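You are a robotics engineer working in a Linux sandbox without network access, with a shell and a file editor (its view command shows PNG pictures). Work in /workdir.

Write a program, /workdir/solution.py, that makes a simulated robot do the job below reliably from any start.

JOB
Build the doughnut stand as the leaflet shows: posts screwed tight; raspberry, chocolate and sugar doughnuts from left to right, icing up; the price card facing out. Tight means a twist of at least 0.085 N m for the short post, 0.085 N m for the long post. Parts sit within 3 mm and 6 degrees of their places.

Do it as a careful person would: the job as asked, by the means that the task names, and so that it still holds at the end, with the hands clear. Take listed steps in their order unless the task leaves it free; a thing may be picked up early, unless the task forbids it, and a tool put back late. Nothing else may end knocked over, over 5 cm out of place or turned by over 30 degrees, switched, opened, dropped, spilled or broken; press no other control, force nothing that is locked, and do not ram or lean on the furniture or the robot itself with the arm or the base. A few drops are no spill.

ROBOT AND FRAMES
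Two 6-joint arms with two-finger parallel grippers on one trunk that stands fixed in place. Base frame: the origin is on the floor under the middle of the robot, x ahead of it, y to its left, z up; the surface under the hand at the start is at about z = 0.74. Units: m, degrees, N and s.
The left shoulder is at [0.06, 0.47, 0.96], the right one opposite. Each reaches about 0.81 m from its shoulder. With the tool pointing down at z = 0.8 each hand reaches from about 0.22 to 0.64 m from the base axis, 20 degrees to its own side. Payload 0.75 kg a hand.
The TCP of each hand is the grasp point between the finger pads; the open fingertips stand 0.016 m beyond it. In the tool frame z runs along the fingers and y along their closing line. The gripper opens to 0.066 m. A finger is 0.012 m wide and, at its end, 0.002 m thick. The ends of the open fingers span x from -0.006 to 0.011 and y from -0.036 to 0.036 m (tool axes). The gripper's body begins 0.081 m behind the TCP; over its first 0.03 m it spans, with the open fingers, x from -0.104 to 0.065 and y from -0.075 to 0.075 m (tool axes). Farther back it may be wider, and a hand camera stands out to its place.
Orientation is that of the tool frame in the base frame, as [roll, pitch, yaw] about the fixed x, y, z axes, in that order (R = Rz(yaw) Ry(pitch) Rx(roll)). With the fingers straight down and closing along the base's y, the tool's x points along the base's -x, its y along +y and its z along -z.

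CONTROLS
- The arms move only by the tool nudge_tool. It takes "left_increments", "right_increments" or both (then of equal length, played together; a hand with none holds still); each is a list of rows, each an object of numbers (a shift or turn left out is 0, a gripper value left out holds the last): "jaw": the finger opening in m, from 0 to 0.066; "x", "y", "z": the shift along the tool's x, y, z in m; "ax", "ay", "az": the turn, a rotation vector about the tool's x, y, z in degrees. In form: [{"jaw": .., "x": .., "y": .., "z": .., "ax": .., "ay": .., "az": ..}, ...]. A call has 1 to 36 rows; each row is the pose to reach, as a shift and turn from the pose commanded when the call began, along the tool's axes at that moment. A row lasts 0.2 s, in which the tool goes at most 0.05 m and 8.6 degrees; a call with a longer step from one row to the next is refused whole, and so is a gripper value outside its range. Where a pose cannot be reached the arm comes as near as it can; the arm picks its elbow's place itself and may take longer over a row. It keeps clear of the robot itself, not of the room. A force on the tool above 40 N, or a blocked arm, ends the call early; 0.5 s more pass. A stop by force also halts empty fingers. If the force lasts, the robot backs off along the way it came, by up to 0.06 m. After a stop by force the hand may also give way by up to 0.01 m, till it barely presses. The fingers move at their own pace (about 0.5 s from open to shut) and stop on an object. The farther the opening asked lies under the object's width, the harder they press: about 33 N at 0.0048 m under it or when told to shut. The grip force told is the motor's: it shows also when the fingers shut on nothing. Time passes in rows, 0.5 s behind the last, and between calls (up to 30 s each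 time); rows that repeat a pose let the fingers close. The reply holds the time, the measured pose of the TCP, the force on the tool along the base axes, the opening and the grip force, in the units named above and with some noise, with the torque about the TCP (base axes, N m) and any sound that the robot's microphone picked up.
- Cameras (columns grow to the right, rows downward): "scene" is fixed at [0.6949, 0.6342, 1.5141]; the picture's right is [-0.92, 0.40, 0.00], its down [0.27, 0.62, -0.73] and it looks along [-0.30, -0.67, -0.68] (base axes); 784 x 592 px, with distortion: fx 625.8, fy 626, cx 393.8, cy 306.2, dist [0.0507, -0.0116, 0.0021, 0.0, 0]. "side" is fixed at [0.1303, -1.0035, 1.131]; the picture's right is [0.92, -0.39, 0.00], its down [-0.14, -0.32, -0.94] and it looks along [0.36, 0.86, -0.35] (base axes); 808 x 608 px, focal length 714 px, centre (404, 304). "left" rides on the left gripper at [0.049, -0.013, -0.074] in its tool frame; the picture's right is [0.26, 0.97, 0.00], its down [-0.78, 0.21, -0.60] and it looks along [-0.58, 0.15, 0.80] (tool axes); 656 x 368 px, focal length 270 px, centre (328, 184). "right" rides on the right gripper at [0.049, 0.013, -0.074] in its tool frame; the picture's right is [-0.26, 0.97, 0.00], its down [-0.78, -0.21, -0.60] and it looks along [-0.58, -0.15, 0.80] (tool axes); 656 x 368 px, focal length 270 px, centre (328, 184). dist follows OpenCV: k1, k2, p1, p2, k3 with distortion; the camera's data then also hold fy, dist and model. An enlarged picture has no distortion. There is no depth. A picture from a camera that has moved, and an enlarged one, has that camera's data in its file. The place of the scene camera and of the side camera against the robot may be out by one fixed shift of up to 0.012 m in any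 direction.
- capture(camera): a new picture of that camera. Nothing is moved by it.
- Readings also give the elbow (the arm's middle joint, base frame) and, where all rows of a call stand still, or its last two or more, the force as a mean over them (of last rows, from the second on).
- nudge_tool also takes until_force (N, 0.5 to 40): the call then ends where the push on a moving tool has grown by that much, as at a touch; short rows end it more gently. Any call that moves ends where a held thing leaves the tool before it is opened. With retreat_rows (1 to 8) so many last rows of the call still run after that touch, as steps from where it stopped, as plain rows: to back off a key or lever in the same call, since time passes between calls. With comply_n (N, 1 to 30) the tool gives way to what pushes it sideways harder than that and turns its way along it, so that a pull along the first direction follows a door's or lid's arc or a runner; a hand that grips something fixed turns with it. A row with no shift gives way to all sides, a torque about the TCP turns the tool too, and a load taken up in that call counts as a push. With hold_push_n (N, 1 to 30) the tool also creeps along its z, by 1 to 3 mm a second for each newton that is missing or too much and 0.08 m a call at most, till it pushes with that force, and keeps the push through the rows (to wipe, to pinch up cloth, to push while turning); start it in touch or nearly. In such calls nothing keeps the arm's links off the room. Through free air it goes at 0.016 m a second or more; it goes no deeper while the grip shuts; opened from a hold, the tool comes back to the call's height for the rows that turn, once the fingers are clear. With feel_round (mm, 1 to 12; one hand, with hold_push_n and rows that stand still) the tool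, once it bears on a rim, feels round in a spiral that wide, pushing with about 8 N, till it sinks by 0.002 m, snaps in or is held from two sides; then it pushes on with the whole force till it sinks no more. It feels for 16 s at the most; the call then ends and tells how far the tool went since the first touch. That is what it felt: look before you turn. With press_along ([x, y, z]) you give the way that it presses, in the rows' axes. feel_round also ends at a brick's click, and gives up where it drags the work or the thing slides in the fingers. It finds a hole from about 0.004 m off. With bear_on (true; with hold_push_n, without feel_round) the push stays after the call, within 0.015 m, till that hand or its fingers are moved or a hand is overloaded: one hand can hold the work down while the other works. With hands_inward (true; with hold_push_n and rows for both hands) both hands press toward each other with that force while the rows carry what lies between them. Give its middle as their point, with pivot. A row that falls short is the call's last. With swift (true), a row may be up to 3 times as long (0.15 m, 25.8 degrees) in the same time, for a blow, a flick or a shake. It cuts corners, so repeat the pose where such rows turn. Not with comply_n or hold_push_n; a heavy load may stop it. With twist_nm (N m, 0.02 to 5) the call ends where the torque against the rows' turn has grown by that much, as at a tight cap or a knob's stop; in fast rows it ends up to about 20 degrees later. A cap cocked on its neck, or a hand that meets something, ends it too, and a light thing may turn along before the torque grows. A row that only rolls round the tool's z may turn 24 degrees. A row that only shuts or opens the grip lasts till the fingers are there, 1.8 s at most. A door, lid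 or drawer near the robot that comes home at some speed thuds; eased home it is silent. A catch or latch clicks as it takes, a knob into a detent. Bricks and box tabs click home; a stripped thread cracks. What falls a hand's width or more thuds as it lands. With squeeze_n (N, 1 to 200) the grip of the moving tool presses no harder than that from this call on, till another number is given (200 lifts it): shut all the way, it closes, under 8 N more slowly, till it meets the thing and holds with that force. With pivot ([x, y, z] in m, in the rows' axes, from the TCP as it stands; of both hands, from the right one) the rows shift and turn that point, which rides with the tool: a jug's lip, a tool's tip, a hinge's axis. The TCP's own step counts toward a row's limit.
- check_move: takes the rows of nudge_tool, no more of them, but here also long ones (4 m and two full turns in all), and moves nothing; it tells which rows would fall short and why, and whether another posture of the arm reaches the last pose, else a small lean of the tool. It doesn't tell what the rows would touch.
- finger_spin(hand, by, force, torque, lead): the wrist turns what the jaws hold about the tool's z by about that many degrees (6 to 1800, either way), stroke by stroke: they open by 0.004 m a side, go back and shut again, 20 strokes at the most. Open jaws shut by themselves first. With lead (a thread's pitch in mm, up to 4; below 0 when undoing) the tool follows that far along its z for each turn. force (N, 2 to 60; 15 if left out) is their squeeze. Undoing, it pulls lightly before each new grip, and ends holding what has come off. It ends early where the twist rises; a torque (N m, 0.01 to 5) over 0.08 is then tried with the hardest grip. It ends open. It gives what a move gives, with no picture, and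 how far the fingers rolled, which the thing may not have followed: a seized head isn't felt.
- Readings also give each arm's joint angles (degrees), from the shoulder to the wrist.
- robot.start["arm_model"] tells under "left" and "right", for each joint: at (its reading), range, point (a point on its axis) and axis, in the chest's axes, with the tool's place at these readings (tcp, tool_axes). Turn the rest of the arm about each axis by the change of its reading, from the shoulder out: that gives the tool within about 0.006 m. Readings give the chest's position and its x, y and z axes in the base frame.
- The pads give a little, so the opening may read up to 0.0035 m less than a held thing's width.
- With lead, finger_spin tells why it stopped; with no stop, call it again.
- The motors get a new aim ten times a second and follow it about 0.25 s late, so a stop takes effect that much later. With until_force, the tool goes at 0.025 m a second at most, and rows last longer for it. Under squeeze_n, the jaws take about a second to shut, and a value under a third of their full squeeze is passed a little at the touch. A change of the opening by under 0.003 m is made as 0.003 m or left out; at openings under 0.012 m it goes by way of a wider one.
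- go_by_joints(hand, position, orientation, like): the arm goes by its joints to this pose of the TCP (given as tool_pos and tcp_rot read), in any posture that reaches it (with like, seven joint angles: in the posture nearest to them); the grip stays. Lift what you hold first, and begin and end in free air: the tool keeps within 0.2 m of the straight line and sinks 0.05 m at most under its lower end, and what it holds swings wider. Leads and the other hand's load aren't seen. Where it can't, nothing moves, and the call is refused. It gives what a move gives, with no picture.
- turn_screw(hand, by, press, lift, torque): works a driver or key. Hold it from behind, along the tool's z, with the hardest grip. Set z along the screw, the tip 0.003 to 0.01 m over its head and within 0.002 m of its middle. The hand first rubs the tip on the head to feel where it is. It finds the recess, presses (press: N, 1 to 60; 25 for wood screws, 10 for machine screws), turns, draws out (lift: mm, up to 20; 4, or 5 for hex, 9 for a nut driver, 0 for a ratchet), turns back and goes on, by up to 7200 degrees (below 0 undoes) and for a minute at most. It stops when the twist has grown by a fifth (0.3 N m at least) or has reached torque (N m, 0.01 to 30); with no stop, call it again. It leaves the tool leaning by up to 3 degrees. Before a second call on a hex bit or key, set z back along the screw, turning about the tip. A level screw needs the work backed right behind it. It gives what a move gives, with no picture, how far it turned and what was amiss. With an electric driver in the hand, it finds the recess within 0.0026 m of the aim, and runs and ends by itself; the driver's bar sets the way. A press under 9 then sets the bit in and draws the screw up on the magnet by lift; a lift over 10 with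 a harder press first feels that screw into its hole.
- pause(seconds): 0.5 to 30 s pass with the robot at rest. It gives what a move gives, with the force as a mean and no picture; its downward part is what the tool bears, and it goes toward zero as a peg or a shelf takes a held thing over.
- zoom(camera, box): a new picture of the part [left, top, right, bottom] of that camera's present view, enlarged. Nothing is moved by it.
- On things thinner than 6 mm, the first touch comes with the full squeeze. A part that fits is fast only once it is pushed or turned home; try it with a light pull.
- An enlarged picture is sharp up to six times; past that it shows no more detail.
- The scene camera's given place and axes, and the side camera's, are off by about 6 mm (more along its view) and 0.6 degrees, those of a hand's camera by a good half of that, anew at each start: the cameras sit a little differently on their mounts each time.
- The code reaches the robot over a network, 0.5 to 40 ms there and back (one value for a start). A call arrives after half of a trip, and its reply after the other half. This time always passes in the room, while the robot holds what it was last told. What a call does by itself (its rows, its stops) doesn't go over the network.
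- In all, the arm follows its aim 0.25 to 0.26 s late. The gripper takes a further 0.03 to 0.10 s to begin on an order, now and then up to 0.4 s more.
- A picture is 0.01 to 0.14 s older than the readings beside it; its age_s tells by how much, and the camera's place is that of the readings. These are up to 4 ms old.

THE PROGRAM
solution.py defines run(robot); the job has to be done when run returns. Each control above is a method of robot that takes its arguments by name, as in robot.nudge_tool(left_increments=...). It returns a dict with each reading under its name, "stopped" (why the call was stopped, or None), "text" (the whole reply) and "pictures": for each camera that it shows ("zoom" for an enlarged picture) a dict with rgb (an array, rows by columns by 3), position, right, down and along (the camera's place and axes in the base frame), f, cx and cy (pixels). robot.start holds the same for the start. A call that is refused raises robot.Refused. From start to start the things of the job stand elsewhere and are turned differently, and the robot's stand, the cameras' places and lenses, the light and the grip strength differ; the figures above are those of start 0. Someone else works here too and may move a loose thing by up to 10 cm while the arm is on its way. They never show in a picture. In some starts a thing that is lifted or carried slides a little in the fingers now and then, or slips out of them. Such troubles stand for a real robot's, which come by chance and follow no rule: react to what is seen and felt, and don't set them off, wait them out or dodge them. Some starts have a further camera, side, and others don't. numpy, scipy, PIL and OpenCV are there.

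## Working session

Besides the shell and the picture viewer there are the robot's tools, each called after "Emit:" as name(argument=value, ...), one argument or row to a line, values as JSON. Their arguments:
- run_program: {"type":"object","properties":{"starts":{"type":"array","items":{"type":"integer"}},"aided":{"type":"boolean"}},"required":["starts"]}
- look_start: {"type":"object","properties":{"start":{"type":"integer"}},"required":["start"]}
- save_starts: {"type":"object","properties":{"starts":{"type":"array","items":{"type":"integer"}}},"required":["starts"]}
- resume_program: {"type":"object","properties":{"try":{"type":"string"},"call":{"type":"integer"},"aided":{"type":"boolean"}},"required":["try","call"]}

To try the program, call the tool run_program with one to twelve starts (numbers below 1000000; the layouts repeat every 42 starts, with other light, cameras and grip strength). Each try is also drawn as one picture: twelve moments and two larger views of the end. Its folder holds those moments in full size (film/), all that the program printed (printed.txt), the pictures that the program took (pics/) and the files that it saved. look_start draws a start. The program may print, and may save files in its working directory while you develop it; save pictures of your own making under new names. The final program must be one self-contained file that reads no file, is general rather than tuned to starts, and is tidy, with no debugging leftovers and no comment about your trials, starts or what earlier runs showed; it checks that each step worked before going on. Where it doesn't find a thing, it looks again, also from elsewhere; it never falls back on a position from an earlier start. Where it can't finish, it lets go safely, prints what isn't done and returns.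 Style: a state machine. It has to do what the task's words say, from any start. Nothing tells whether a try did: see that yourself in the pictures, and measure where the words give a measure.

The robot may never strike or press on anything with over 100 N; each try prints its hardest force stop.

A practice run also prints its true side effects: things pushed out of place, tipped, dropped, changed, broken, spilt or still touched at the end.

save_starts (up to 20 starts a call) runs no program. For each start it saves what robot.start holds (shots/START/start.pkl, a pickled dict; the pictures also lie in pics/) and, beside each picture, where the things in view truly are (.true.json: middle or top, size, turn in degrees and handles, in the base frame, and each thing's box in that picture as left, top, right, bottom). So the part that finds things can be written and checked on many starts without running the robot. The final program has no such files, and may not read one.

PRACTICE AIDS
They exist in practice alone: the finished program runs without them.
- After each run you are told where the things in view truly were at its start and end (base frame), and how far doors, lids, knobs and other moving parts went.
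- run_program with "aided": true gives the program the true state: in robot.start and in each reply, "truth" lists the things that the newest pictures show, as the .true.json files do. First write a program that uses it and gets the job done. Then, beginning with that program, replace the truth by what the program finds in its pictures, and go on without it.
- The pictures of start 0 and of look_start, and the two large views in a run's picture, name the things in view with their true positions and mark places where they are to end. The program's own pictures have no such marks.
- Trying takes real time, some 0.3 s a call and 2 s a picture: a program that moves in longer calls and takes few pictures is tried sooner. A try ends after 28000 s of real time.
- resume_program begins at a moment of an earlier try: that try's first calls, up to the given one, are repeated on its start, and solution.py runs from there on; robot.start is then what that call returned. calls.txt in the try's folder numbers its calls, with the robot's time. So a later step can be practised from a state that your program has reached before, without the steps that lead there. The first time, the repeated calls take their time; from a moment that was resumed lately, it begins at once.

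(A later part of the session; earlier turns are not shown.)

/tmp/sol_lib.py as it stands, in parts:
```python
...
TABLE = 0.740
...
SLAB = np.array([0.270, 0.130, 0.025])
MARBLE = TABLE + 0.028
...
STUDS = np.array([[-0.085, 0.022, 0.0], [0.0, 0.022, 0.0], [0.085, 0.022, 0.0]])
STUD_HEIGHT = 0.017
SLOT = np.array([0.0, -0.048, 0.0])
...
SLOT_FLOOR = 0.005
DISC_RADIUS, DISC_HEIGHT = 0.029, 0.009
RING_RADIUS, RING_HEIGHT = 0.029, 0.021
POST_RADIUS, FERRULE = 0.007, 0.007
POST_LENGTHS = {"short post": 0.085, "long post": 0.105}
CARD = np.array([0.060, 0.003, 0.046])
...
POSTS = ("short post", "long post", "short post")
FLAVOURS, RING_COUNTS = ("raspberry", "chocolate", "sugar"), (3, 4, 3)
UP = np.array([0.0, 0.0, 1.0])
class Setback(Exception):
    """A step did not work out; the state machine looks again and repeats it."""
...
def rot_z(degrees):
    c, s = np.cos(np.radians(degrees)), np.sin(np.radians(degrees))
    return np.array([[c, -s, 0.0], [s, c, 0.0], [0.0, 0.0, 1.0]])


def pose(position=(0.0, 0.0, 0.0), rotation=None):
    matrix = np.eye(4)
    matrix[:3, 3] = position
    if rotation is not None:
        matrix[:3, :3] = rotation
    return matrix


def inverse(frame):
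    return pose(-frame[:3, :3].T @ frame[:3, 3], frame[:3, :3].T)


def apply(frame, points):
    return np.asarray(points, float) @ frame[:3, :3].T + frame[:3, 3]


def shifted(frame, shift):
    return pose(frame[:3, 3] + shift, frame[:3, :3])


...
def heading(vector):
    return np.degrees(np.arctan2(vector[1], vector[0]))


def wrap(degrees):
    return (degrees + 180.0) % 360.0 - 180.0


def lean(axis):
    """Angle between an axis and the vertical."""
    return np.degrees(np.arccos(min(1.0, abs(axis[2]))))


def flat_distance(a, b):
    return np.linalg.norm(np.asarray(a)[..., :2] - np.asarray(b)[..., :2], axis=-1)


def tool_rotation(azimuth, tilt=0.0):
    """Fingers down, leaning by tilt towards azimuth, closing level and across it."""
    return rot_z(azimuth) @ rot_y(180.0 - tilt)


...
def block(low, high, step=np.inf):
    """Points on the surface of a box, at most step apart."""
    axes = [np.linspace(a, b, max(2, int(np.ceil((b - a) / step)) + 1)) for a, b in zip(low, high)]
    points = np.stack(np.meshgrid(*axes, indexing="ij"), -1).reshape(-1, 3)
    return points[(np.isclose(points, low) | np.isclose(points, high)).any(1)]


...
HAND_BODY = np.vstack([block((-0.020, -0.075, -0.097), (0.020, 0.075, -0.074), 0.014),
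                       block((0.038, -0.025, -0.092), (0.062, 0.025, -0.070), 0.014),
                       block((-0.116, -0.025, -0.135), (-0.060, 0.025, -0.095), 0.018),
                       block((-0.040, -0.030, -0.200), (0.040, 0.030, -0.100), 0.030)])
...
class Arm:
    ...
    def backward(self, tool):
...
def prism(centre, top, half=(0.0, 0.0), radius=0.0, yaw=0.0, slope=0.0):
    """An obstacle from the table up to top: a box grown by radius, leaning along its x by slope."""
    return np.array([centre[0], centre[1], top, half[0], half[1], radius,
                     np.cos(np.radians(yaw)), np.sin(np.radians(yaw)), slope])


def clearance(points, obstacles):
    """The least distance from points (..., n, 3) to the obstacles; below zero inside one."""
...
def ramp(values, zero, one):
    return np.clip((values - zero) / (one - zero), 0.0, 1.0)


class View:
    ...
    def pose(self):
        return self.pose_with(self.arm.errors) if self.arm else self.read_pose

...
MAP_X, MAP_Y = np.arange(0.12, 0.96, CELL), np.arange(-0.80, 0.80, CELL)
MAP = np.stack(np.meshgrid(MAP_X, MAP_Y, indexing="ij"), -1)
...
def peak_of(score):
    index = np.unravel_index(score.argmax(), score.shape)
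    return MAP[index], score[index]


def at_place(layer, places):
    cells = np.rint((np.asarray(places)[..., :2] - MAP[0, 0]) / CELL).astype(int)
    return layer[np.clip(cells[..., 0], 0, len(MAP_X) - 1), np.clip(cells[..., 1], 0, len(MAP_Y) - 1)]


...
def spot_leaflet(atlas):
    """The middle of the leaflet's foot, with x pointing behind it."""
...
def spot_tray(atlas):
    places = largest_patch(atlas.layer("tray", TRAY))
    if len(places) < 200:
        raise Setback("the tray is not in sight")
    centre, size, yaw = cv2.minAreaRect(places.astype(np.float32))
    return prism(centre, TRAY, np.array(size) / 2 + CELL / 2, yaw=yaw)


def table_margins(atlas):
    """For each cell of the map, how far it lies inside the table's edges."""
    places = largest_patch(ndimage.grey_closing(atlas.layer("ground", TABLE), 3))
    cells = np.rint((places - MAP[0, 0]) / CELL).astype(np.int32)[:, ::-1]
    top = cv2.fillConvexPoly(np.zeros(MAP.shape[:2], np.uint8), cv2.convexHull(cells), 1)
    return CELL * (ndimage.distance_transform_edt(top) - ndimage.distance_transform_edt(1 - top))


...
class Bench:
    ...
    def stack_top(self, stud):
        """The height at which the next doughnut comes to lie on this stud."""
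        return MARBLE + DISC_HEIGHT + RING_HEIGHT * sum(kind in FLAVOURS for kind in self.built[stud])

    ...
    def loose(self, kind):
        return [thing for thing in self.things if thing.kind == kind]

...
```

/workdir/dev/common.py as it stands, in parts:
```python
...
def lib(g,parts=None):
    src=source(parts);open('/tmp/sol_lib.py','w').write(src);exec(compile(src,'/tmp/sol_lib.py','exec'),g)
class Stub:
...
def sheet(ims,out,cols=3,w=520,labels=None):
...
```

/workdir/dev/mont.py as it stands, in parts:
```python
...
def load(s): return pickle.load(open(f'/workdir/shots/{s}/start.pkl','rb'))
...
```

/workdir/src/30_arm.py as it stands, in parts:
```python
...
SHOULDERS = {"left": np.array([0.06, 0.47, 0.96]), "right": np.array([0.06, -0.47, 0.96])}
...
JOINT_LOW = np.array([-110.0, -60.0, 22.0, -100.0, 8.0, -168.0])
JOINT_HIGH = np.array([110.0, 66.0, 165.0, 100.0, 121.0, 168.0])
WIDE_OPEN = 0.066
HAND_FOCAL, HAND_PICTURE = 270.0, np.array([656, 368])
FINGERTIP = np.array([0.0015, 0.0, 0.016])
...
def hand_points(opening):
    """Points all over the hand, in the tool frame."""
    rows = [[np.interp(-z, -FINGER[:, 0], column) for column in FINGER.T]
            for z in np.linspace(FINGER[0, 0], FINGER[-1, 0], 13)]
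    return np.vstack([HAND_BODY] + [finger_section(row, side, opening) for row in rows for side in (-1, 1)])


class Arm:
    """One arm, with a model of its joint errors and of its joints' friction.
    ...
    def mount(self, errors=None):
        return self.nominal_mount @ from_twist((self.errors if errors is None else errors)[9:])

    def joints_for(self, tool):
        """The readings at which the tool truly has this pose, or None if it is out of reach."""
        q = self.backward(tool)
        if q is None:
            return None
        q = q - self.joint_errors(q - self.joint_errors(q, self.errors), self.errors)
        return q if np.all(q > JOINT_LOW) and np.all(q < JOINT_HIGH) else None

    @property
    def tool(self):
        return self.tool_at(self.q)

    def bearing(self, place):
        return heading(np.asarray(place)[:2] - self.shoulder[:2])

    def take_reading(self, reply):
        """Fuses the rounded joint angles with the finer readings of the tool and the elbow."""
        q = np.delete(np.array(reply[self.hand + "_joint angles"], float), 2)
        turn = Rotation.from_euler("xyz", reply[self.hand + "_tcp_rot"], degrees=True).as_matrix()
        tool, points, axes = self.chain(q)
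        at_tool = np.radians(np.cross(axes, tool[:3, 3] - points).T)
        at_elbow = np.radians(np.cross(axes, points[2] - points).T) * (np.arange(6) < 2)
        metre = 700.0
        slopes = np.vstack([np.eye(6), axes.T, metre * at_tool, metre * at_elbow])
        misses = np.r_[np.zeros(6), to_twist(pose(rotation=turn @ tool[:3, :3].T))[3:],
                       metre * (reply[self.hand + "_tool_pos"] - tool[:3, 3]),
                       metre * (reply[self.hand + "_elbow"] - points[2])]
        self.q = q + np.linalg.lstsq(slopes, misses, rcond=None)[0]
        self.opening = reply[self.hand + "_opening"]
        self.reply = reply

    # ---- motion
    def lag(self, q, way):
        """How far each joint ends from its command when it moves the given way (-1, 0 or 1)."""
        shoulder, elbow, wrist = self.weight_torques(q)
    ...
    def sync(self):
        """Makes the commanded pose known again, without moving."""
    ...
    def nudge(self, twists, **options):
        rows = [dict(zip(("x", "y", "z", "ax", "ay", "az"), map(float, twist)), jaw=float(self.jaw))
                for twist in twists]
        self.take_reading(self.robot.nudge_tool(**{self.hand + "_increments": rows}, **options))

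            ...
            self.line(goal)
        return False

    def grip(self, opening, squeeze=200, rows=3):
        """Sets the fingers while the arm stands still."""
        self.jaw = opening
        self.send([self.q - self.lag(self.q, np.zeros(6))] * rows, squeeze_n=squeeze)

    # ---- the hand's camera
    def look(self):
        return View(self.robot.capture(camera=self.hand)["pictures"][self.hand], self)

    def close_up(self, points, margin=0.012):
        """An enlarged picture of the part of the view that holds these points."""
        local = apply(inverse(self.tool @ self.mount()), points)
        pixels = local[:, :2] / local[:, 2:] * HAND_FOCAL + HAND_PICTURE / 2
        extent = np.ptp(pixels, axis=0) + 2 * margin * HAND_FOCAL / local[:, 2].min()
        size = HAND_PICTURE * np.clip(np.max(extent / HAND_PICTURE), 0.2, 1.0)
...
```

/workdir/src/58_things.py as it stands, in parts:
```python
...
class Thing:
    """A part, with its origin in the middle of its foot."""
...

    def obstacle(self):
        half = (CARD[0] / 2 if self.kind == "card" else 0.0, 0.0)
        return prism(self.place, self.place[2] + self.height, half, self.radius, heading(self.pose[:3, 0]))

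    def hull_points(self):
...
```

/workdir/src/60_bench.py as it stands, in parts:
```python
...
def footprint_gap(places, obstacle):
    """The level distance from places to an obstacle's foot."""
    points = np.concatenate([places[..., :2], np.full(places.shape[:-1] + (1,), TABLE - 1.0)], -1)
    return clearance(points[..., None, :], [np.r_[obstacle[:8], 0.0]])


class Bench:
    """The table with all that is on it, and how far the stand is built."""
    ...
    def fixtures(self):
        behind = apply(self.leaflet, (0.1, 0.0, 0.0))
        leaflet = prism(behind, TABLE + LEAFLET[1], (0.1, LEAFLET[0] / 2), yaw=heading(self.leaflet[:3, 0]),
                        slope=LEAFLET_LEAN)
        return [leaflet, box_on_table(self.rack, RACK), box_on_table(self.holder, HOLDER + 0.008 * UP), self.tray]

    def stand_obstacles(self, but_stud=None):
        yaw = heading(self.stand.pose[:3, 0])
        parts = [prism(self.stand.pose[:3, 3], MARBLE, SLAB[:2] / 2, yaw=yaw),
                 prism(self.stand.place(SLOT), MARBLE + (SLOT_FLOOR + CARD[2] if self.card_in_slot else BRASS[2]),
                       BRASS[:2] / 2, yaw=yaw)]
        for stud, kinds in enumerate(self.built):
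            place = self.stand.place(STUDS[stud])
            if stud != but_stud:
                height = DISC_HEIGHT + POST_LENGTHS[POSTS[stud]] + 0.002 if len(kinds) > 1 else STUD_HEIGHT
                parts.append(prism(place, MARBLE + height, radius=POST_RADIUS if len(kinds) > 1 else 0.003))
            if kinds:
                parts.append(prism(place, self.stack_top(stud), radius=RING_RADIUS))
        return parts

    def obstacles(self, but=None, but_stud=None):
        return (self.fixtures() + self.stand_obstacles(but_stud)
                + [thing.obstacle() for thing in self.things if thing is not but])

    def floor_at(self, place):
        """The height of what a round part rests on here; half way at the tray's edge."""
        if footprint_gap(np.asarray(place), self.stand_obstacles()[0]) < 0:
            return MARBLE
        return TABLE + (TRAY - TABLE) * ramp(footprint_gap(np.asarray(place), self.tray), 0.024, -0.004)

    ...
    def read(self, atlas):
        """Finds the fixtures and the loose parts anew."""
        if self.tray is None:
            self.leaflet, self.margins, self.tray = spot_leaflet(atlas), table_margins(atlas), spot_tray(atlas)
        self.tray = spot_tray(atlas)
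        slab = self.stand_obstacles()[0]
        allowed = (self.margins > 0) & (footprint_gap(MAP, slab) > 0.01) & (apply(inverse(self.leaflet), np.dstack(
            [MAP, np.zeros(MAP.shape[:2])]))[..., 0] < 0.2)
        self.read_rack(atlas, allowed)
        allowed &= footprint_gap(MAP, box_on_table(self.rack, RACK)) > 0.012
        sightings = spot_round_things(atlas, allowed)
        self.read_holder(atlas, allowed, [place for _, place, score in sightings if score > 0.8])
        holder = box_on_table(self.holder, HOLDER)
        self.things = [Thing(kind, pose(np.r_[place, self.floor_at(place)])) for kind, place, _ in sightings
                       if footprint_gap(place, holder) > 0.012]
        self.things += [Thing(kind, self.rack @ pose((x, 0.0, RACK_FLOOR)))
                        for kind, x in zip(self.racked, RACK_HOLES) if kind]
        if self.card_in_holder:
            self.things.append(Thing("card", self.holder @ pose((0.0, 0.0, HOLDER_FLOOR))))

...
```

```bash
cd /workdir && python3 - <<'E'
import re
def sub(f,a,b):
    s=open(f).read(); assert s.count(a)==1,(f,a,s.count(a)); open(f,'w').write(s.replace(a,b))
sub('src/30_arm.py','''    # ---- the hand's camera
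''','''    def roll(self, degrees, pace=20.0, **options):
        """Turns the tool about its own axis; tells whether the turn ran to its end."""
        if self.command is None:
            self.sync()
        count = int(abs(degrees) / pace) + 1
        self.nudge([(0, 0, 0, 0, 0, degrees * (row + 1) / count) for row in range(count)], **options)
        self.command = None if self.reply["stopped"] else self.command + np.eye(6)[5] * self.side * degrees
        return not self.reply["stopped"]

    # ---- the hand's camera
''')
sub('src/58_things.py','''    def obstacle(self):
        half = (CARD[0] / 2 if self.kind == "card" else 0.0, 0.0)
        return prism(self.place, self.place[2] + self.height, half, self.radius, heading(self.pose[:3, 0]))
''','''    @property
    def open_jaw(self):
        return WIDE_OPEN if self.is_round else 0.036

    def obstacle(self):
        half = (CARD[0] / 2 if self.kind == "card" else 0.0, 0.0)
        height = POST_LENGTHS["long post"] if self.kind in POSTS else self.height
        return prism(self.place, self.place[2] + height, half, self.radius, heading(self.pose[:3, 0]))

    def grip_pose(self, rotation):
        """The tool pose with this rotation at which the pads lie on the part."""
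        if self.is_round:
            depth, gap = (0.004, 0.002) if self.kind == "disc" else (0.007, 0.003)
            tilt = np.radians(lean(rotation[:, 2]))
            pad, height = FINGERTIP - depth * UP, gap + depth * np.cos(tilt) + 0.0055 * np.sin(tilt)
        else:
            pad, height = 0.008 * UP, self.height - (0.008 if self.kind == "card" else 0.012)
        return pose(apply(self.pose, height * UP) - rotation @ pad, rotation)
''')
sub('src/60_bench.py','''    def stand_obstacles(self, but_stud=None):''','''    def stand_obstacles(self):''')
sub('src/60_bench.py','''            if stud != but_stud:
                height = DISC_HEIGHT + POST_LENGTHS[POSTS[stud]] + 0.002 if len(kinds) > 1 else STUD_HEIGHT
                parts.append(prism(place, MARBLE + height, radius=POST_RADIUS if len(kinds) > 1 else 0.003))
''','''            height = DISC_HEIGHT + POST_LENGTHS[POSTS[stud]] + 0.002 if len(kinds) > 1 else STUD_HEIGHT
            parts.append(prism(place, MARBLE + height, radius=POST_RADIUS if len(kinds) > 1 else 0.003))
''')
sub('src/60_bench.py','''    def obstacles(self, but=None, but_stud=None):
        return (self.fixtures() + self.stand_obstacles(but_stud)
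                + [thing.obstacle() for thing in self.things if thing is not but])
''','''    def obstacles(self, but=None, above=0.0):
        """All that stands on the table and reaches higher than above."""
        things = [thing.obstacle() for thing in self.things if thing is not but]
        return [part for part in self.fixtures() + self.stand_obstacles() + things if part[2] > above + 0.002]
''')
sub('src/60_bench.py','''            self.leaflet, self.margins, self.tray = spot_leaflet(atlas), table_margins(atlas), spot_tray(atlas)
''','''            self.leaflet, self.margins = spot_leaflet(atlas), table_margins(atlas)
''')
open('src/65_plan.py','w').write('''# ---------------------------------------------------------------- planning: how to take a part and how to put it
APPROACH = 0.065
TILTS = (0, 10, 20, 30, 38, 45)
SLAB_SPOTS = block((-0.12, -0.03, 0.0), (0.12, 0.05, 0.0), 0.03)


def awkwardness(arm, tools, opening, obstacles):
    """What it costs to pass through these tool poses; infinite if it cannot be done."""
    joints = [arm.joints_for(tool) for tool in tools]
    if any(q is None for q in joints):
        return np.inf
    spare = np.minimum(joints - JOINT_LOW - (0, 0, 6, 0, 0, 0), JOINT_HIGH - joints).min()
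    if spare < 2.0:
        return np.inf
    points = hand_points(opening)
    room = clearance(np.array([apply(tool, points) for tool in tools]), obstacles).min()
    if room < 0.003:
        return np.inf
    return (4 * ramp(room, 0.016, 0.003) ** 2 + 2 * ramp(spare, 16.0, 2.0)
            + abs(joints[0][3]) / 60 + abs(joints[0][5]) / 150)


def cheapest(options):
    """Of (cost, choice) pairs the one that costs least; (inf, None) if none can be done."""
    return min((option for option in options if option[0] < np.inf), key=lambda option: option[0],
               default=(np.inf, None))


def plan_pick(arm, bench, thing, tilt, azimuths=range(0, 360, 10)):
    """The cost and the tool rotation of the best grip on a part with this tilt."""
    obstacles = bench.obstacles(but=thing, above=thing.place[2])

    def option(azimuth):
        grip = thing.grip_pose(tool_rotation(azimuth, tilt))
        tools = [grip @ pose((0.0, 0.0, -back)) for back in (0.0, 0.02, APPROACH)] + [shifted(grip, 0.04 * UP)]
        return awkwardness(arm, tools, thing.open_jaw, obstacles), grip[:3, :3]

    return cheapest(map(option, azimuths))


def plan_put(arm, bench, thing, held, target, hover, on_stand=True):
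    """The cost and the tool pose of the best way to lower a held part on to the target from hover above it.

    A doughnut may be let go a little above its place, where the hand would meet the post's top.
    """
    obstacles, spots = bench.obstacles(but=thing, above=target[2, 3]), bench.stand.place(SLAB_SPOTS)

    def option(spin):
        tool = target @ pose(rotation=rot_z(spin)) @ inverse(held)
        above = shifted(tool, hover * UP)
        local = apply(inverse(above @ arm.mount()), spots)
        unseen = np.mean(np.any(np.abs(local[:, :2]) * HAND_FOCAL > local[:, 2:] * HAND_PICTURE / 2, axis=1))
        for drop in (0.0, 0.006, 0.012, 0.018) if on_stand and thing.kind in FLAVOURS else (0.0,):
            low = shifted(tool, drop * UP)
            tools = [low, shifted(low, 0.02 * UP), shifted(low, 0.05 * UP), above, low @ pose((0.0, 0.0, -0.04))]
            cost = awkwardness(arm, tools, thing.open_jaw, obstacles)
            yield cost + drop / 0.006 + 3 * unseen * on_stand, low
            if cost < 2.0:
                return

    spins = (0,) if thing.kind == "card" else range(0, 360, 10)
    return cheapest(choice for spin in spins for choice in option(spin))


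def plan_fitting(arm, bench, thing, target, hover):
    """The cost and the tool rotation of a grip with which a part can go straight to its place on the stand."""
    def option(tilt, **azimuths):
        cost, rotation = plan_pick(arm, bench, thing, tilt, **azimuths)
        if rotation is not None:
            held = inverse(thing.grip_pose(rotation)) @ thing.pose
            cost += abs(tilt) / 12 + plan_put(arm, bench, thing, held, target, hover)[0]
        return cost, rotation

    if thing.kind == "card":
        yaw = heading(thing.pose[:3, 0])
        return cheapest(option(tilt, azimuths=[yaw + turn]) for tilt in (0, -12, 12, 24) for turn in (0, 180))
    limit = 10 if thing.kind == "disc" else 30 if thing.is_round else 45
    return cheapest(option(tilt) for tilt in TILTS if tilt <= limit)


def plan_ferry(arms, bench, thing, keep_off=()):
    """How to move a disc or a doughnut to a free spot that suits the left arm: arm, tool rotation and spot."""
    others = [part for part in bench.obstacles(but=thing) if part is not bench.tray] + list(keep_off)
    gap = np.min([footprint_gap(MAP, part) for part in others], axis=0)
    reach = flat_distance(MAP, SHOULDERS["left"])
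    free = (gap > 0.042) & (bench.margins > 0.05) & (np.abs(footprint_gap(MAP, bench.tray)) > 0.04)
    if not keep_off:
        free &= reach < max(flat_distance(thing.place, SHOULDERS["left"]) - 0.04, 0.55)
    free &= flat_distance(MAP, thing.place) > 0.03
    strain = 25 * np.maximum(reach - 0.56, 0.0) + 4 * ramp(gap, 0.09, 0.042) ** 2 + 2 * flat_distance(MAP, thing.place)

    def option(arm, tilt):
        cost, rotation = plan_pick(arm, bench, thing, tilt)
        strains = np.where(free & (flat_distance(MAP, arm.shoulder) < 0.575 + 0.2 * np.sin(np.radians(tilt))), strain, np.inf)
        for _ in range(4):
            place, least = peak_of(-strains)
            if rotation is None or least == -np.inf:
                break
            spot, held = pose(np.r_[place, bench.floor_at(place)]), inverse(thing.grip_pose(rotation)) @ thing.pose
            put = plan_put(arm, bench, thing, held, spot, 0.04, on_stand=False)[0]
            if put < np.inf:
                return cost + put - least + tilt / 20, (arm, rotation, spot)
            strains[flat_distance(MAP, place) < 0.03] = np.inf
        return np.inf, None

    return cheapest(option(arm, tilt) for arm in arms for tilt in TILTS)


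# ---------------------------------------------------------------- planning: how to drag the base into reach
# Places on the table and the slab's turn are complex numbers here.
DRAG_STEP, DRAG_RADIUS = 0.01, 0.11     # the radius sets how readily the slab turns when it is pulled
DRAG_GRIPS = [(turn, tilt) for tilt in (0, 20, 35) for turn in (90, -90, 60, -60, 120, -120)]
SLAB_RIM = np.array([x + 1j * y for x, y, _ in block(-SLAB / 2, SLAB / 2, 0.03)
                     if np.isclose(abs(x), SLAB[0] / 2) or np.isclose(abs(y), SLAB[1] / 2)])
SLAB_RIM = np.unique(SLAB_RIM)


def planar(points):
    return np.asarray(points)[..., 0] + 1j * np.asarray(points)[..., 1]


def out_of_reach(centre, turn, leaflet):
    """By how much the slab lies too far from the left arm, or too near the leaflet, to be worked on upright."""
    places = centre[..., None] + turn[..., None] * planar(np.vstack([STUDS, SLOT]))
    ahead = ((planar(leaflet[:3, 3]) - places) / planar(leaflet[:3, 0])).real
    return np.maximum(np.abs(places - planar(SHOULDERS["left"])) - (0.567, 0.567, 0.567, 0.575), 0.08 - ahead).max(-1)


def dragged(centre, turn, stud, way, steps=20):
    """The slab's centres and turns, a step apart, while a stud is pulled the given way."""
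    centres, turns = [], []
    for _ in range(steps):
        lever = turn * stud
        turn = turn * np.exp(1j * (np.conj(lever) * way).imag * DRAG_STEP / (DRAG_RADIUS ** 2 + np.abs(lever) ** 2))
        centre = centre + lever + way * DRAG_STEP - turn * stud
        centres.append(centre)
        turns.append(turn)
    return np.stack(centres, -1), np.stack(turns, -1)


def drag_grip(arms, bench, stud, way, length):
    """The arm and the tool pose with which a stud is best pulled; it closes along the way, or nearly so."""
    obstacles = bench.obstacles(above=MARBLE + STUD_HEIGHT)
    shift = length * np.array([way.real, way.imag, 0.0])

    def option(arm, turn, tilt):
        rotation = tool_rotation(heading(shift) + turn, tilt)
        tips = bench.stand.place(STUDS[stud]) + (0.003 + 0.0055 * np.sin(np.radians(tilt))) * UP
        grip = pose(tips + 0.005 * UP - rotation @ (FINGERTIP - 0.005 * UP), rotation)
        tools = [shifted(grip, part * shift + rise * UP) for part in (0.0, 0.5, 1.0) for rise in (0.0, 0.05)]
        return awkwardness(arm, tools, 0.03, obstacles) + tilt / 15 + abs(abs(turn) - 90) / 20, (arm, grip)

    return cheapest(option(arm, *grip) for arm in arms for grip in DRAG_GRIPS)[1]


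def plan_drags(arms, bench):
    """The first of up to four drags that bring the base into reach.

    Gives the arm, its grip, the shift, the loose parts that lie in the way, and the slab's room on the whole route.
    """
    fixed = np.min([footprint_gap(MAP, part) for part in bench.fixtures()] + [bench.margins + 0.008], axis=0)
    things = [thing for thing in bench.things if thing.is_round]
    places = planar(np.reshape([thing.place for thing in things], (-1, 3)))
    studs, ways = np.broadcast_arrays(planar(STUDS)[:, None], np.exp(1j * np.radians(np.arange(0, 360, 15))))

    def room(centre, turn):
        rim = centre[..., None] + turn[..., None] * SLAB_RIM
        return at_place(fixed, np.stack([rim.real, rim.imag], -1)).min(-1)

    def nearness(centre, turn):
        local = (places - centre[..., None]) / turn[..., None]
        return np.hypot(np.maximum(np.abs(local.real) - SLAB[0] / 2, 0), np.maximum(np.abs(local.imag) - SLAB[1] / 2, 0))

    def grippable(start, ends):
        """Whether one arm with one grip reaches both ends of the pull."""
        can = np.zeros(ends.shape, bool)
        for arm in arms:
            for turn, tilt in DRAG_GRIPS:
                wrist = planar(arm.shoulder) + 0.2 * np.sin(np.radians(tilt)) * ways * np.exp(1j * np.radians(turn))
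                can |= (np.abs(start - wrist) < 0.575)[..., None] & (np.abs(ends - wrist[..., None]) < 0.575)
        return can

    def expand(cost, centre, turn, swept, route):
        centres, turns = dragged(centre, turn, studs, ways)
        here = np.array([centre]), np.array([turn])
        open_way = np.logical_and.accumulate(room(centres, turns) >= min(0.016, room(*here)[0] - 0.001), axis=-1)
        open_way &= grippable(centre + turn * studs, centres + turns * studs[..., None])
        open_way[..., 0] = False
        met = nearness(centres, turns) < np.minimum(RING_RADIUS + 0.014, nearness(*here)[0] - 0.002)
        met = np.logical_or.accumulate(met, axis=-2)
        costs = cost + 1 + 8 * DRAG_STEP * np.arange(centres.shape[-1]) + 1.2 * (met & ~swept).sum(-1)
        excess = np.maximum(out_of_reach(centres, turns, bench.leaflet) + 0.01, 0.0)
        for index in map(tuple, np.argwhere(open_way)):
            run = np.s_[index[0], index[1], :index[2] + 1]
            leg = (index[0], ways[index[:2]], centres[run], turns[run], met[index])
            yield excess[index], (costs[index], centres[index], turns[index], swept | met[index], route + [leg])

    frontier = [(0.0, planar(bench.stand.pose[:3, 3]), planar(bench.stand.pose[:3, 0]), np.zeros(len(things), bool), [])]
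    plans, visited = [], set()
    for _ in range(4):
        reached = sorted((entry for node in frontier for entry in expand(*node)),
                         key=lambda entry: entry[1][0] + 45 * entry[0] + (entry[0] > 0))
        plans += [node for excess, node in reached if excess == 0]
        bound, frontier = min((node[0] for node in plans), default=np.inf), []
        for excess, node in reached:
            cell = (np.round(node[1] / 0.025), round(np.angle(node[2]) / 0.2))
            if excess > 0 and node[0] + 1 < bound and cell not in visited and len(frontier) < 60:
                visited.add(cell)
                frontier.append(node)
    for *_, route in sorted(plans, key=lambda node: node[0])[:200]:
        stud, way, centres, _, met = route[0]
        length = DRAG_STEP * len(centres) / np.ceil(len(centres) / 10)
        grip = drag_grip(arms, bench, stud, way, length)
        if grip is not None:
            lane = [prism((centre.real, centre.imag), MARBLE, SLAB[:2] / 2, yaw=np.angle(turn, deg=True))
                    for leg in route for centre, turn in zip(leg[2][::-2], leg[3][::-2])]
            return *grip, length * np.array([way.real, way.imag, 0.0]), [things[k] for k in np.flatnonzero(met)], lane
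    raise Setback("there is no way to drag the base into reach")


''')
E
cat > dev/t14.py <<'E'
from common import *
import time
lib(globals(),65)
B=pickle.load(open('benches.pkl','rb'))
def bench_of(n):
    r=Stub(n);arms=[Arm(r,'left'),Arm(r,'right')];b=Bench(arms);d=B[n]
    b.stand.pose=d['pose']
    for k in('rack','holder','leaflet','tray','margins','racked'):setattr(b,k,d[k])
    b.things=[Thing(k,p) for k,p in d['things']];return arms,b
def draw(b,poses):
    im=np.full((420,600,3),60,np.uint8);S=600
    px=lambda p:(int(300-p[1]*S*0.8),int(420-(p[0]-0.1)*S*0.8))
    ed=MAP[np.abs(b.margins)<0.005]
    for p in ed:cv2.circle(im,px(p),0,(120,120,120))
    def box(o,c):
        R=np.array([[o[6],-o[7]],[o[7],o[6]]]);h=o[3:5]
        if h.max()==0:cv2.circle(im,px(o[:2]),int(o[5]*S*.8),c,1);return
        cv2.polylines(im,[np.array([px(o[:2]+R@(h*s)) for s in((1,1),(1,-1),(-1,-1),(-1,1))])],True,c,1)
    for o in b.fixtures():box(o,(100,200,255))
    for t in b.things:box(t.obstacle(),(255,120,120))
    for k,P in enumerate(poses):box(prism(P[:3,3],0,SLAB[:2]/2,yaw=heading(P[:3,0])),(255,255,255) if k==0 else (0,255,0) if k==len(poses)-1 else (0,130,0))
    cv2.circle(im,px(SHOULDERS['left']),int(.567*S*.8),(255,255,0),1);return im
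if __name__=='__main__':
  ims=[]
  for n in B:
    arms,b=bench_of(n);poses=[b.stand.pose];o=f'{n}:';t0=time.time()
    try:
      for it in range(14):
        P=b.stand.pose
        if out_of_reach(planar(P[:3,3]),planar(P[:3,0]),b.leaflet)<=0:o+=' OK';break
        arm,grip,shift,way,lane=plan_drags(arms,b)
        if way:
            c,(a,rot,spot)=plan_ferry(arms,b,way[0],lane);way[0].pose=spot;o+=f' F({way[0].kind[:4]} {a.hand[0]} t{lean(rot[:,2]):.0f} c{c:.1f})';continue
        k=np.argmin(flat_distance(b.stand.place(STUDS),grip[:3,3]));L=np.linalg.norm(shift)
        c,t=dragged(planar(P[:3,3]),planar(P[:3,0]),planar(STUDS[k]),planar(shift)/L,round(L/.01))
        b.stand.pose=pose((c[-1].real,c[-1].imag,MARBLE),rot_z(np.angle(t[-1],deg=True)));poses.append(b.stand.pose);o+=f' D({arm.hand[0]} s{k} {L:.2f} t{lean(grip[:3,2]):.0f})'
    except Setback as e:o+=' '+str(e)
    print(o,round(time.time()-t0,1));ims.append(draw(b,poses));B[n]=dict(B[n],pose=b.stand.pose,things=[(t.kind,t.pose) for t in b.things])
  sheet(ims,'a.png',4,450,list(B));pickle.dump(B,open('benches2.pkl','wb'))
E
cd dev && python3 t14.py
```

```text
18: F(disc l t20 c1.8) D(l s1 0.07 t35) D(l s1 0.06 t0) D(r s0 0.04 t20) OK 2.2
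23: F(disc r t0 c4.9) D(l s2 0.06 t20) there is no way to drag the base into reach 4.5
1: D(l s1 0.05 t20) D(l s1 0.06 t0) OK 0.1
13: D(l s0 0.04 t0) OK 0.0
2: D(r s1 0.08 t20) F(disc l t0 c0.7) D(r s1 0.07 t20) D(l s1 0.07 t0) OK 3.1
12: there is no way to drag the base into reach 1.2
19: D(r s2 0.10 t35) F(disc l t0 c0.2) D(l s2 0.08 t0) D(l s2 0.07 t0) OK 3.1
28: D(l s1 0.10 t20) F(disc l t0 c0.3) D(l s1 0.05 t0) OK 2.1
```

View /workdir/out/a.png

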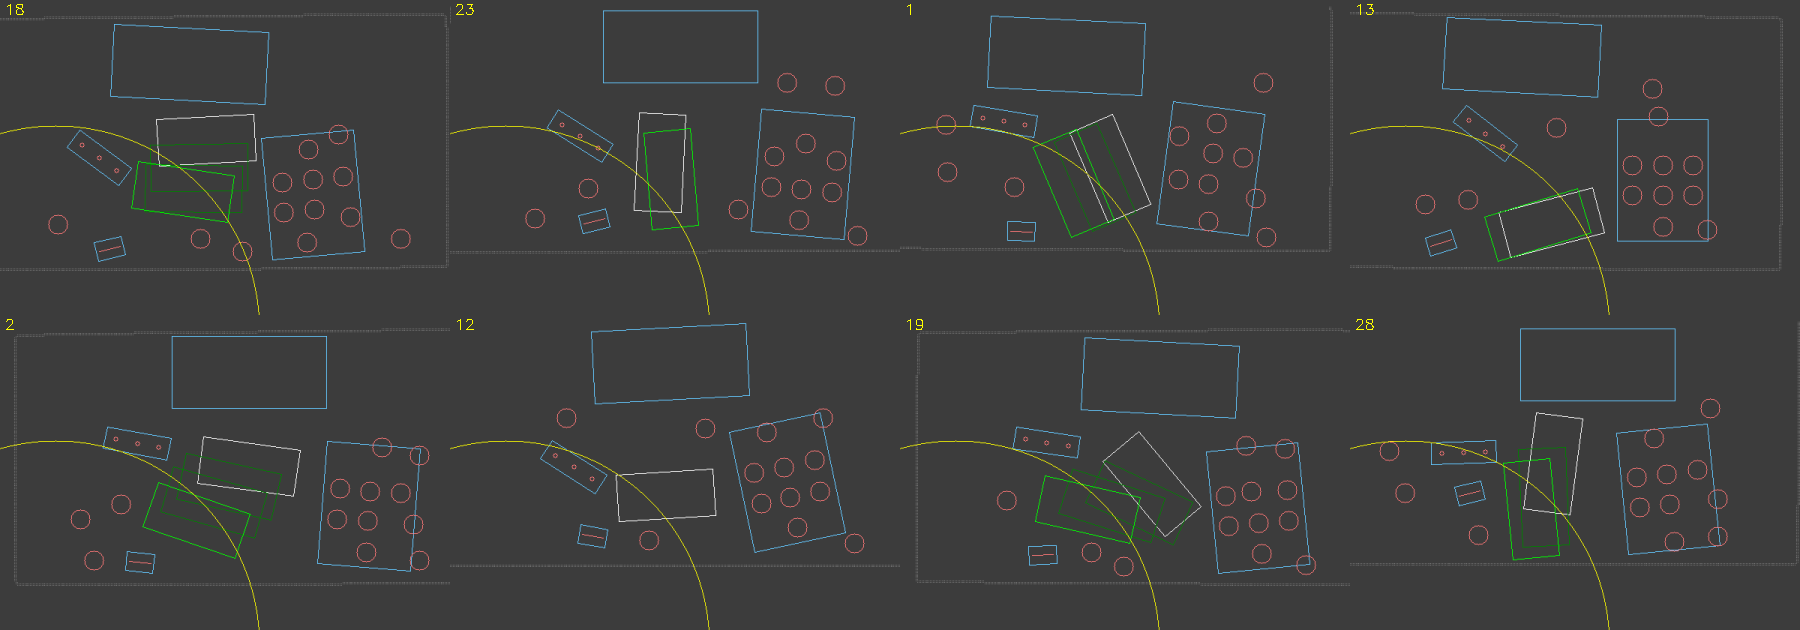

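```bash
cd /workdir/dev && cat > t15.py <<'E'
from t14 import *
for n in B:
    arms,b=bench_of(n)
    fixed=np.min([footprint_gap(MAP,p) for p in b.fixtures()]+[b.margins+0.008],axis=0)
    X,Y,T=np.meshgrid(np.arange(.25,.6,.005),np.arange(-.1,.4,.005),np.arange(-180,180,5),indexing='ij')
    c=X+1j*Y;t=np.exp(1j*np.radians(T));rim=c[...,None]+t[...,None]*SLAB_RIM
    room=at_place(fixed,np.stack([rim.real,rim.imag],-1)).min(-1);ex=out_of_reach(c,t,b.leaflet)
    ok=(room>.016)&(ex<-.01)&(Y<.2);y0=heading(b.stand.pose[:3,0])
    print(n,round(y0),'n',ok.sum(),'yaws',sorted(set(wrap(T[ok]-5*round(y0/5)).astype(int).tolist()),key=abs)[:8], 'edge x',MAP_X[np.argmax(b.margins[:,200]>0)].round(3))
E
python3 t15.py
```

```text
18 93 n 8890 yaws [0, 5, -5, 10, -10, 15, -15, 20] edge x 0.228
23 177 n 476 yaws [-60, -65, -70, -75, -80, -85, -90, 90] edge x 0.276
1 23 n 3435 yaws [0, 5, -5, 10, -10, 15, -15, 20] edge x 0.28
13 -75 n 11012 yaws [0, 5, -5, 10, -10, 15, -15, 20] edge x 0.232
2 82 n 7479 yaws [0, 5, -5, 10, -10, 15, -15, 20] edge x 0.228
12 94 n 260 yaws [0, 5, -5, 10, -10, -15, 165, 170] edge x 0.28
19 40 n 5232 yaws [0, 5, -5, 10, -10, 15, -15, 20] edge x 0.232
28 -7 n 786 yaws [0, 5, -5, 10, 15, 20, 25, 30] edge x 0.284
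```

```bash
cd /workdir && cat > dev/ed.py <<'E'
def sub(f,a,b):
    f='/workdir/src/'+[x for x in __import__('os').listdir('/workdir/src') if x.startswith(str(f))][0]
    s=open(f).read(); assert s.count(a)==1,(f,a[:60],s.count(a)); open(f,'w').write(s.replace(a,b))
E
cd dev && python3 - <<'E'
from ed import sub
sub(65,'''    """By how much the slab lies too far from the left arm, or too near the leaflet, to be worked on upright."""
    places = centre[..., None] + turn[..., None] * planar(np.vstack([STUDS, SLOT]))
    ahead = ((planar(leaflet[:3, 3]) - places) / planar(leaflet[:3, 0])).real
    return np.maximum(np.abs(places - planar(SHOULDERS["left"])) - (0.567, 0.567, 0.567, 0.575), 0.08 - ahead).max(-1)
''','''    """By how much the slab lies too far off, or too near the leaflet, to be worked on.

    One of the hands has to stand upright over each stud, and the left one has to bring the posts and the card.
    """
    places = centre[..., None] + turn[..., None] * planar(np.vstack([STUDS, SLOT]))
    left, right = (np.abs(places - planar(SHOULDERS[hand])) for hand in ("left", "right"))
    ahead = ((planar(leaflet[:3, 3]) - places) / planar(leaflet[:3, 0])).real
    return np.max([np.minimum(left, right) - UPRIGHT_REACH, left - (0.65, 0.65, 0.65, 0.575), 0.08 - ahead], axis=(0, -1))
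''')
sub(65,'''APPROACH = 0.065
''','''APPROACH, UPRIGHT_REACH = 0.065, 0.567
''')
sub(65,'''def plan_ferry(arms, bench, thing, keep_off=()):
    """How to move a disc or a doughnut to a free spot that suits the left arm: arm, tool rotation and spot."""''','''def plan_ferry(arms, bench, thing, receiver, keep_off=()):
    """How to move a disc or a doughnut to a free spot that suits the receiving arm: arm, tool rotation and spot."""''')
sub(65,'reach = flat_distance(MAP, SHOULDERS["left"])','reach = flat_distance(MAP, receiver.shoulder)')
sub(65,'max(flat_distance(thing.place, SHOULDERS["left"]) - 0.04, 0.55)','max(flat_distance(thing.place, receiver.shoulder) - 0.04, 0.55)')
s=open('t14.py').read().replace("plan_ferry(arms,b,way[0],lane)","plan_ferry(arms,b,way[0],arms[0 if way[0].kind=='disc' else 1],lane)");open('t14.py','w').write(s)
E
python3 t14.py; cat > t16.py <<'E'
import t14
from t14 import *
t14.B=pickle.load(open('benches2.pkl','rb'))
for n in t14.B:
    arms,b=bench_of(n);o=f'{n}:';t0=time.time()
    steps=[('disc',k) for k in range(3)]+[(POSTS[k],k) for k in (1,0,2)]+[(FLAVOURS[k],k) for k in range(3) for _ in range(RING_COUNTS[k])]+[('card',None)]
    for kind,k in steps:
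        if kind=='card':target,hover=b.stand.pose@pose(SLOT+SLOT_FLOOR*UP),0.03
        else:
            z=MARBLE if kind=='disc' else MARBLE+.013 if kind in POSTS else b.stack_top(k);target=pose(np.r_[b.stand.place(STUDS[k])[:2],z])
            hover=0.04 if kind not in FLAVOURS else MARBLE+DISC_HEIGHT+POST_LENGTHS[POSTS[k]]+.02-z
        o+=' |'+kind[:2]
        for it in range(3):
            c,ch=cheapest((c,(a,t,r)) for a in arms for t in b.loose(kind) for c,r in [plan_fitting(a,b,t,target,hover)])
            if ch or kind in POSTS or kind=='card':break
            rec=min(arms,key=lambda a:flat_distance(a.shoulder,target[:3,3]))
            c,f=cheapest((c,(t,p)) for t in b.loose(kind) for c,p in [plan_ferry(arms,b,t,rec)])
            if not f:break
            f[0].pose=f[1][2];o+=f' F{f[1][0].hand[0]}{lean(f[1][1][:,2]):.0f}:{c:.0f}'
        if not ch:o+=' FAIL';continue
        a,t,r=ch;held=inverse(t.grip_pose(r))@t.pose;T=plan_put(a,b,t,held,target,hover)[1];drop=(T@held)[2,3]-target[2,3]
        o+=f' {a.hand[0]}{lean(r[:,2]):.0f}:{c:.1f}'+(f'd{drop*1e3:.0f}' if drop>.001 else '');b.things.remove(t)
        if k is not None:b.built[k].append(kind)
    print(o,round(time.time()-t0))
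E
python3 t16.py
```

```text
18: F(disc l t20 c1.8) D(l s1 0.07 t35) D(l s1 0.08 t0) OK 2.2
23: there is no way to drag the base into reach 1.7
1: D(l s1 0.06 t20) D(l s0 0.06 t0) OK 0.1
13: D(l s0 0.02 t0) OK 0.0
2: F(disc l t0 c0.7) D(r s1 0.06 t20) D(r s1 0.08 t20) D(l s1 0.08 t0) OK 3.8
12: F(disc l t0 c0.9) D(l s1 0.08 t20) D(l s1 0.04 t0) OK 2.5
19: D(r s2 0.10 t35) F(disc l t0 c0.2) D(l s2 0.08 t0) D(l s2 0.08 t0) OK 3.6
28: D(l s1 0.10 t20) F(disc l t0 c0.3) D(l s1 0.05 t0) OK 2.2
18: |di l0:1.3 |di l0:0.3 |di l10:1.0 |lo l0:0.2 |sh l0:0.9 |sh l0:0.1 |ra r20:3.1 |ra r10:2.2 |ra r10:3.3 |ch Fr0:0 l20:7.2 |ch r30:10.2d6 |ch r30:7.4 |ch r30:7.2 |su Fr0:1 l0:2.6d6 |su Fr0:1 l10:1.2 |su Fr10:1 l10:1.2 |ca FAIL 18
23: |di Fl0:0 Fl0:0 Fl0:0 FAIL |di Fl0:0 Fl0:0 Fl0:0 FAIL |di l10:1.2 |lo l30:4.7 |sh l38:8.7 |sh l10:1.2 |ra Fr0:2 Fl10:3 Fl0:0 FAIL |ra Fl0:0 Fl0:0 Fl0:0 FAIL |ra Fl0:0 Fl0:0 Fl0:0 FAIL |ch r30:10.0d12 |ch r30:7.4 |ch r30:7.0 |ch r30:6.3 |su r20:3.2 |su r20:3.4 |su r30:5.2 |ca FAIL 36
1: |di l0:0.1 |di l0:0.4 |di l10:1.9 |lo l10:1.9 |sh l10:1.1 |sh l10:2.0 |ra r30:4.2 |ra r30:5.2 |ra r30:5.3 |ch Fr0:1 l20:7.9 |ch Fr0:1 l10:4.4d6 |ch Fr0:2 l10:3.0 |ch Fr20:4 l10:2.8 |su Fr0:2 l20:4.1 |su Fr38:7 l10:2.9 |su Fr20:8 l10:2.6 |ca FAIL 18
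13: |di l0:0.2 |di l0:0.9 |di Fl38:9 Fr20:4 r0:1.5 |lo l10:2.6 |sh l0:1.1 |sh l10:3.4 |ra Fr0:6 Fl38:6 l0:2.5d6 |ra r30:11.3d12 |ra r30:10.5 |ch r20:7.6 |ch r20:4.6 |ch r10:4.2 |ch r10:4.3 |su r0:2.0d6 |su r0:0.5 |su FAIL |ca FAIL 13
2: |di l0:0.3 |di l0:0.1 |di l0:0.3 |lo l10:1.5 |sh l10:1.8 |sh l10:2.2 |ra r0:2.1d6 |ra r0:1.0 |ra r0:1.1 |ch Fr0:2 l20:7.8 |ch r20:8.2d12 |ch r20:5.9 |ch r30:5.9 |su Fr0:2 l20:4.0 |su Fr0:2 l10:3.2 |su Fr0:3 l10:3.0 |ca FAIL 19
12: |di l0:2.5 |di Fl20:7 l0:1.2 |di FAIL |lo l0:0.3 |sh l10:2.4 |sh l0:0.1 |ra r0:1.5d6 |ra r0:0.4 |ra r20:3.1 |ch r10:7.6d18 |ch r10:3.5 |ch r10:2.1 |ch r0:2.1 |su Fr0:5 Fr10:6 l30:6.8 |su r20:11.4d18 |su r30:11.4d12 |ca FAIL 15
19: |di l0:0.5 |di l0:0.1 |di l0:0.3 |lo l10:1.7 |sh l10:2.5 |sh l20:2.7 |ra r10:3.6d6 |ra r10:2.9 |ra FAIL |ch Fr0:1 l20:7.3 |ch r30:13.8d18 |ch r30:9.1d6 |ch r30:7.9 |su Fr0:1 l10:2.9d6 |su Fr0:1 l10:1.7 |su Fr0:2 l10:1.7 |ca FAIL 17
28: |di l0:0.1 |di l0:0.4 |di l0:1.4 |lo l0:0.4 |sh l0:0.2 |sh l10:1.8 |ra r30:4.9 |ra r30:5.7 |ra r30:5.6 |ch Fr0:1 l20:7.9 |ch Fr0:1 l10:3.9 |ch Fr0:1 l10:2.5 |ch Fr0:2 l0:2.1 |su Fr0:1 l10:4.0d6 |su Fr30:6 l0:2.6 |su Fr20:7 l10:2.4 |ca FAIL 22
```

```bash
cd /workdir/dev && python3 - <<'E'
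from ed import sub
sub(58,'''    @property
    def open_jaw(self):
        return WIDE_OPEN if self.is_round else 0.036
''','''    @property
    def open_jaw(self):
        return WIDE_OPEN if self.is_round else 0.036

    @property
    def release_jaw(self):
        return WIDE_OPEN if self.is_round else 2 * self.radius + 0.012
''')
sub(65,'cost = awkwardness(arm, tools, thing.open_jaw, obstacles)\n            yield','cost = awkwardness(arm, tools, thing.release_jaw, obstacles)\n            yield')
E
cat > t17.py <<'E'
import t14
from t14 import *
t14.B=pickle.load(open('benches2.pkl','rb'))
for n,kind in ((13,'sugar'),(19,'raspberry'),(12,'disc')):
    arms,b=bench_of(n)
    for t in b.loose(kind):
        print(n,t.place*1e3,[round(float(flat_distance(t.place,a.shoulder)),3) for a in arms],[[round(float(plan_pick(a,b,t,tl)[0]),1) for tl in TILTS] for a in arms])
E
python3 t17.py
```

```text
13 [ 432. -328.  746.] [0.88, 0.398] [[inf, inf, inf, inf, inf, inf], [0.1, 0.2, 1.2, 1.3, 1.6, 2.4]]
13 [ 516. -244.  746.] [0.847, 0.509] [[inf, inf, inf, inf, inf, inf], [0.1, 0.2, 0.7, 1.3, 1.6, 5.2]]
13 [ 728. -216.  740.] [0.958, 0.715] [[inf, inf, inf, inf, inf, inf], [inf, inf, inf, inf, inf, inf]]
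19 [ 280.   -504.    745.05] [0.999, 0.223] [[inf, inf, inf, inf, inf, inf], [0.4, 1.2, 1.4, 2.2, 3.0, 3.5]]
19 [ 612.  -336.   743.8] [0.977, 0.568] [[inf, inf, inf, inf, inf, inf], [inf, inf, inf, inf, inf, inf]]
19 [ 396. -372.  746.] [0.907, 0.35] [[inf, inf, inf, inf, inf, inf], [0.2, 0.6, 1.3, 1.6, 1.7, 5.0]]
12 [688. 300. 740.] [0.651, 0.994] [[inf, inf, 5.9, 4.8, inf, inf], [inf, inf, inf, inf, inf, inf]]
12 [660. -84. 740.] [0.817, 0.713] [[inf, inf, inf, inf, inf, inf], [inf, inf, inf, inf, inf, inf]]
12 [440. 336. 740.] [0.403, 0.891] [[0.1, 0.0, 1.2, 1.3, 1.5, 1.6], [inf, inf, inf, inf, inf, inf]]
```

```bash
cd /workdir/dev && python3 - <<'E'
from t14 import *
r=Stub(13)
for j in r.start['arm_model']['right']['joints'] if isinstance(r.start['arm_model']['right'],dict) else r.start['arm_model']['right']: print(j['range'],end=' ')
print()
a=Arm(r,'right')
for d in (.66,.69,.715,.73):
  for tilt in (30,38,45,52,58):
    t=Thing('sugar',pose(a.shoulder*(1,1,0)+(d,0,TABLE)));G=t.grip_pose(tool_rotation(0,tilt));q=a.backward(G)
    if q is not None: print(d,tilt,q[[1,2,4]].round(0),'low body %.0f'%((apply(G,HAND_BODY)[:,2].min()-TABLE)*1e3),end=' | ')
  print()
E
```

```text
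Traceback (most recent call last):
  File "<stdin>", line 3, in <module>
KeyError: 'joints'
```

```bash
cd /workdir/dev && python3 - <<'E'
from t14 import *
r=Stub(13)
m=r.start['arm_model']['right'];print({k:(v if k=='range' else '') for k,v in m.items()} if isinstance(m,dict) else m)
a=Arm(r,'right')
for d in (.66,.69,.715,.73):
  for tilt in (30,38,45,52,58):
    t=Thing('sugar',pose(a.shoulder*(1,1,0)+(d,0,TABLE)));G=t.grip_pose(tool_rotation(0,tilt));q=a.backward(G)
    if q is not None: print(d,tilt,q[[1,2,4]].round(0),'low %.0f'%((apply(G,HAND_BODY)[:,2].min()-TABLE)*1e3),end=' | ')
  print()
E
```

```text
{'at': '', 'range': [[-175.0, 175.0], [-104.0, 70.0], [0.0, 0.0], [2.0, 178.0], [-175.0, 175.0], [-105.0, 126.0], [-175.0, 175.0]], 'point': '', 'axis': '', 'slides': '', 'tcp': '', 'tool_axes': ''}
0.66 30 [59. 57. 34.] low 50 | 0.66 38 [55. 68. 19.] low 37 | 0.66 45 [54. 74.  7.] low 25 | 0.66 52 [54. 79.  5.] low 13 | 0.66 58 [55. 82. 15.] low 2 | 
0.69 30 [67. 40. 43.] low 50 | 0.69 38 [62. 54. 26.] low 37 | 0.69 45 [60. 62. 13.] low 25 | 0.69 52 [59. 68.  1.] low 13 | 0.69 58 [59. 72.  9.] low 2 | 
0.715 38 [69. 38. 34.] low 37 | 0.715 45 [65. 50. 19.] low 25 | 0.715 52 [64. 58.  6.] low 13 | 0.715 58 [64. 62.  4.] low 2 | 
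0.73 38 [78. 20. 43.] low 37 | 0.73 45 [70. 40. 24.] low 25 | 0.73 52 [67. 50. 11.] low 13 | 0.73 58 [67. 55.  0.] low 2 | 
```

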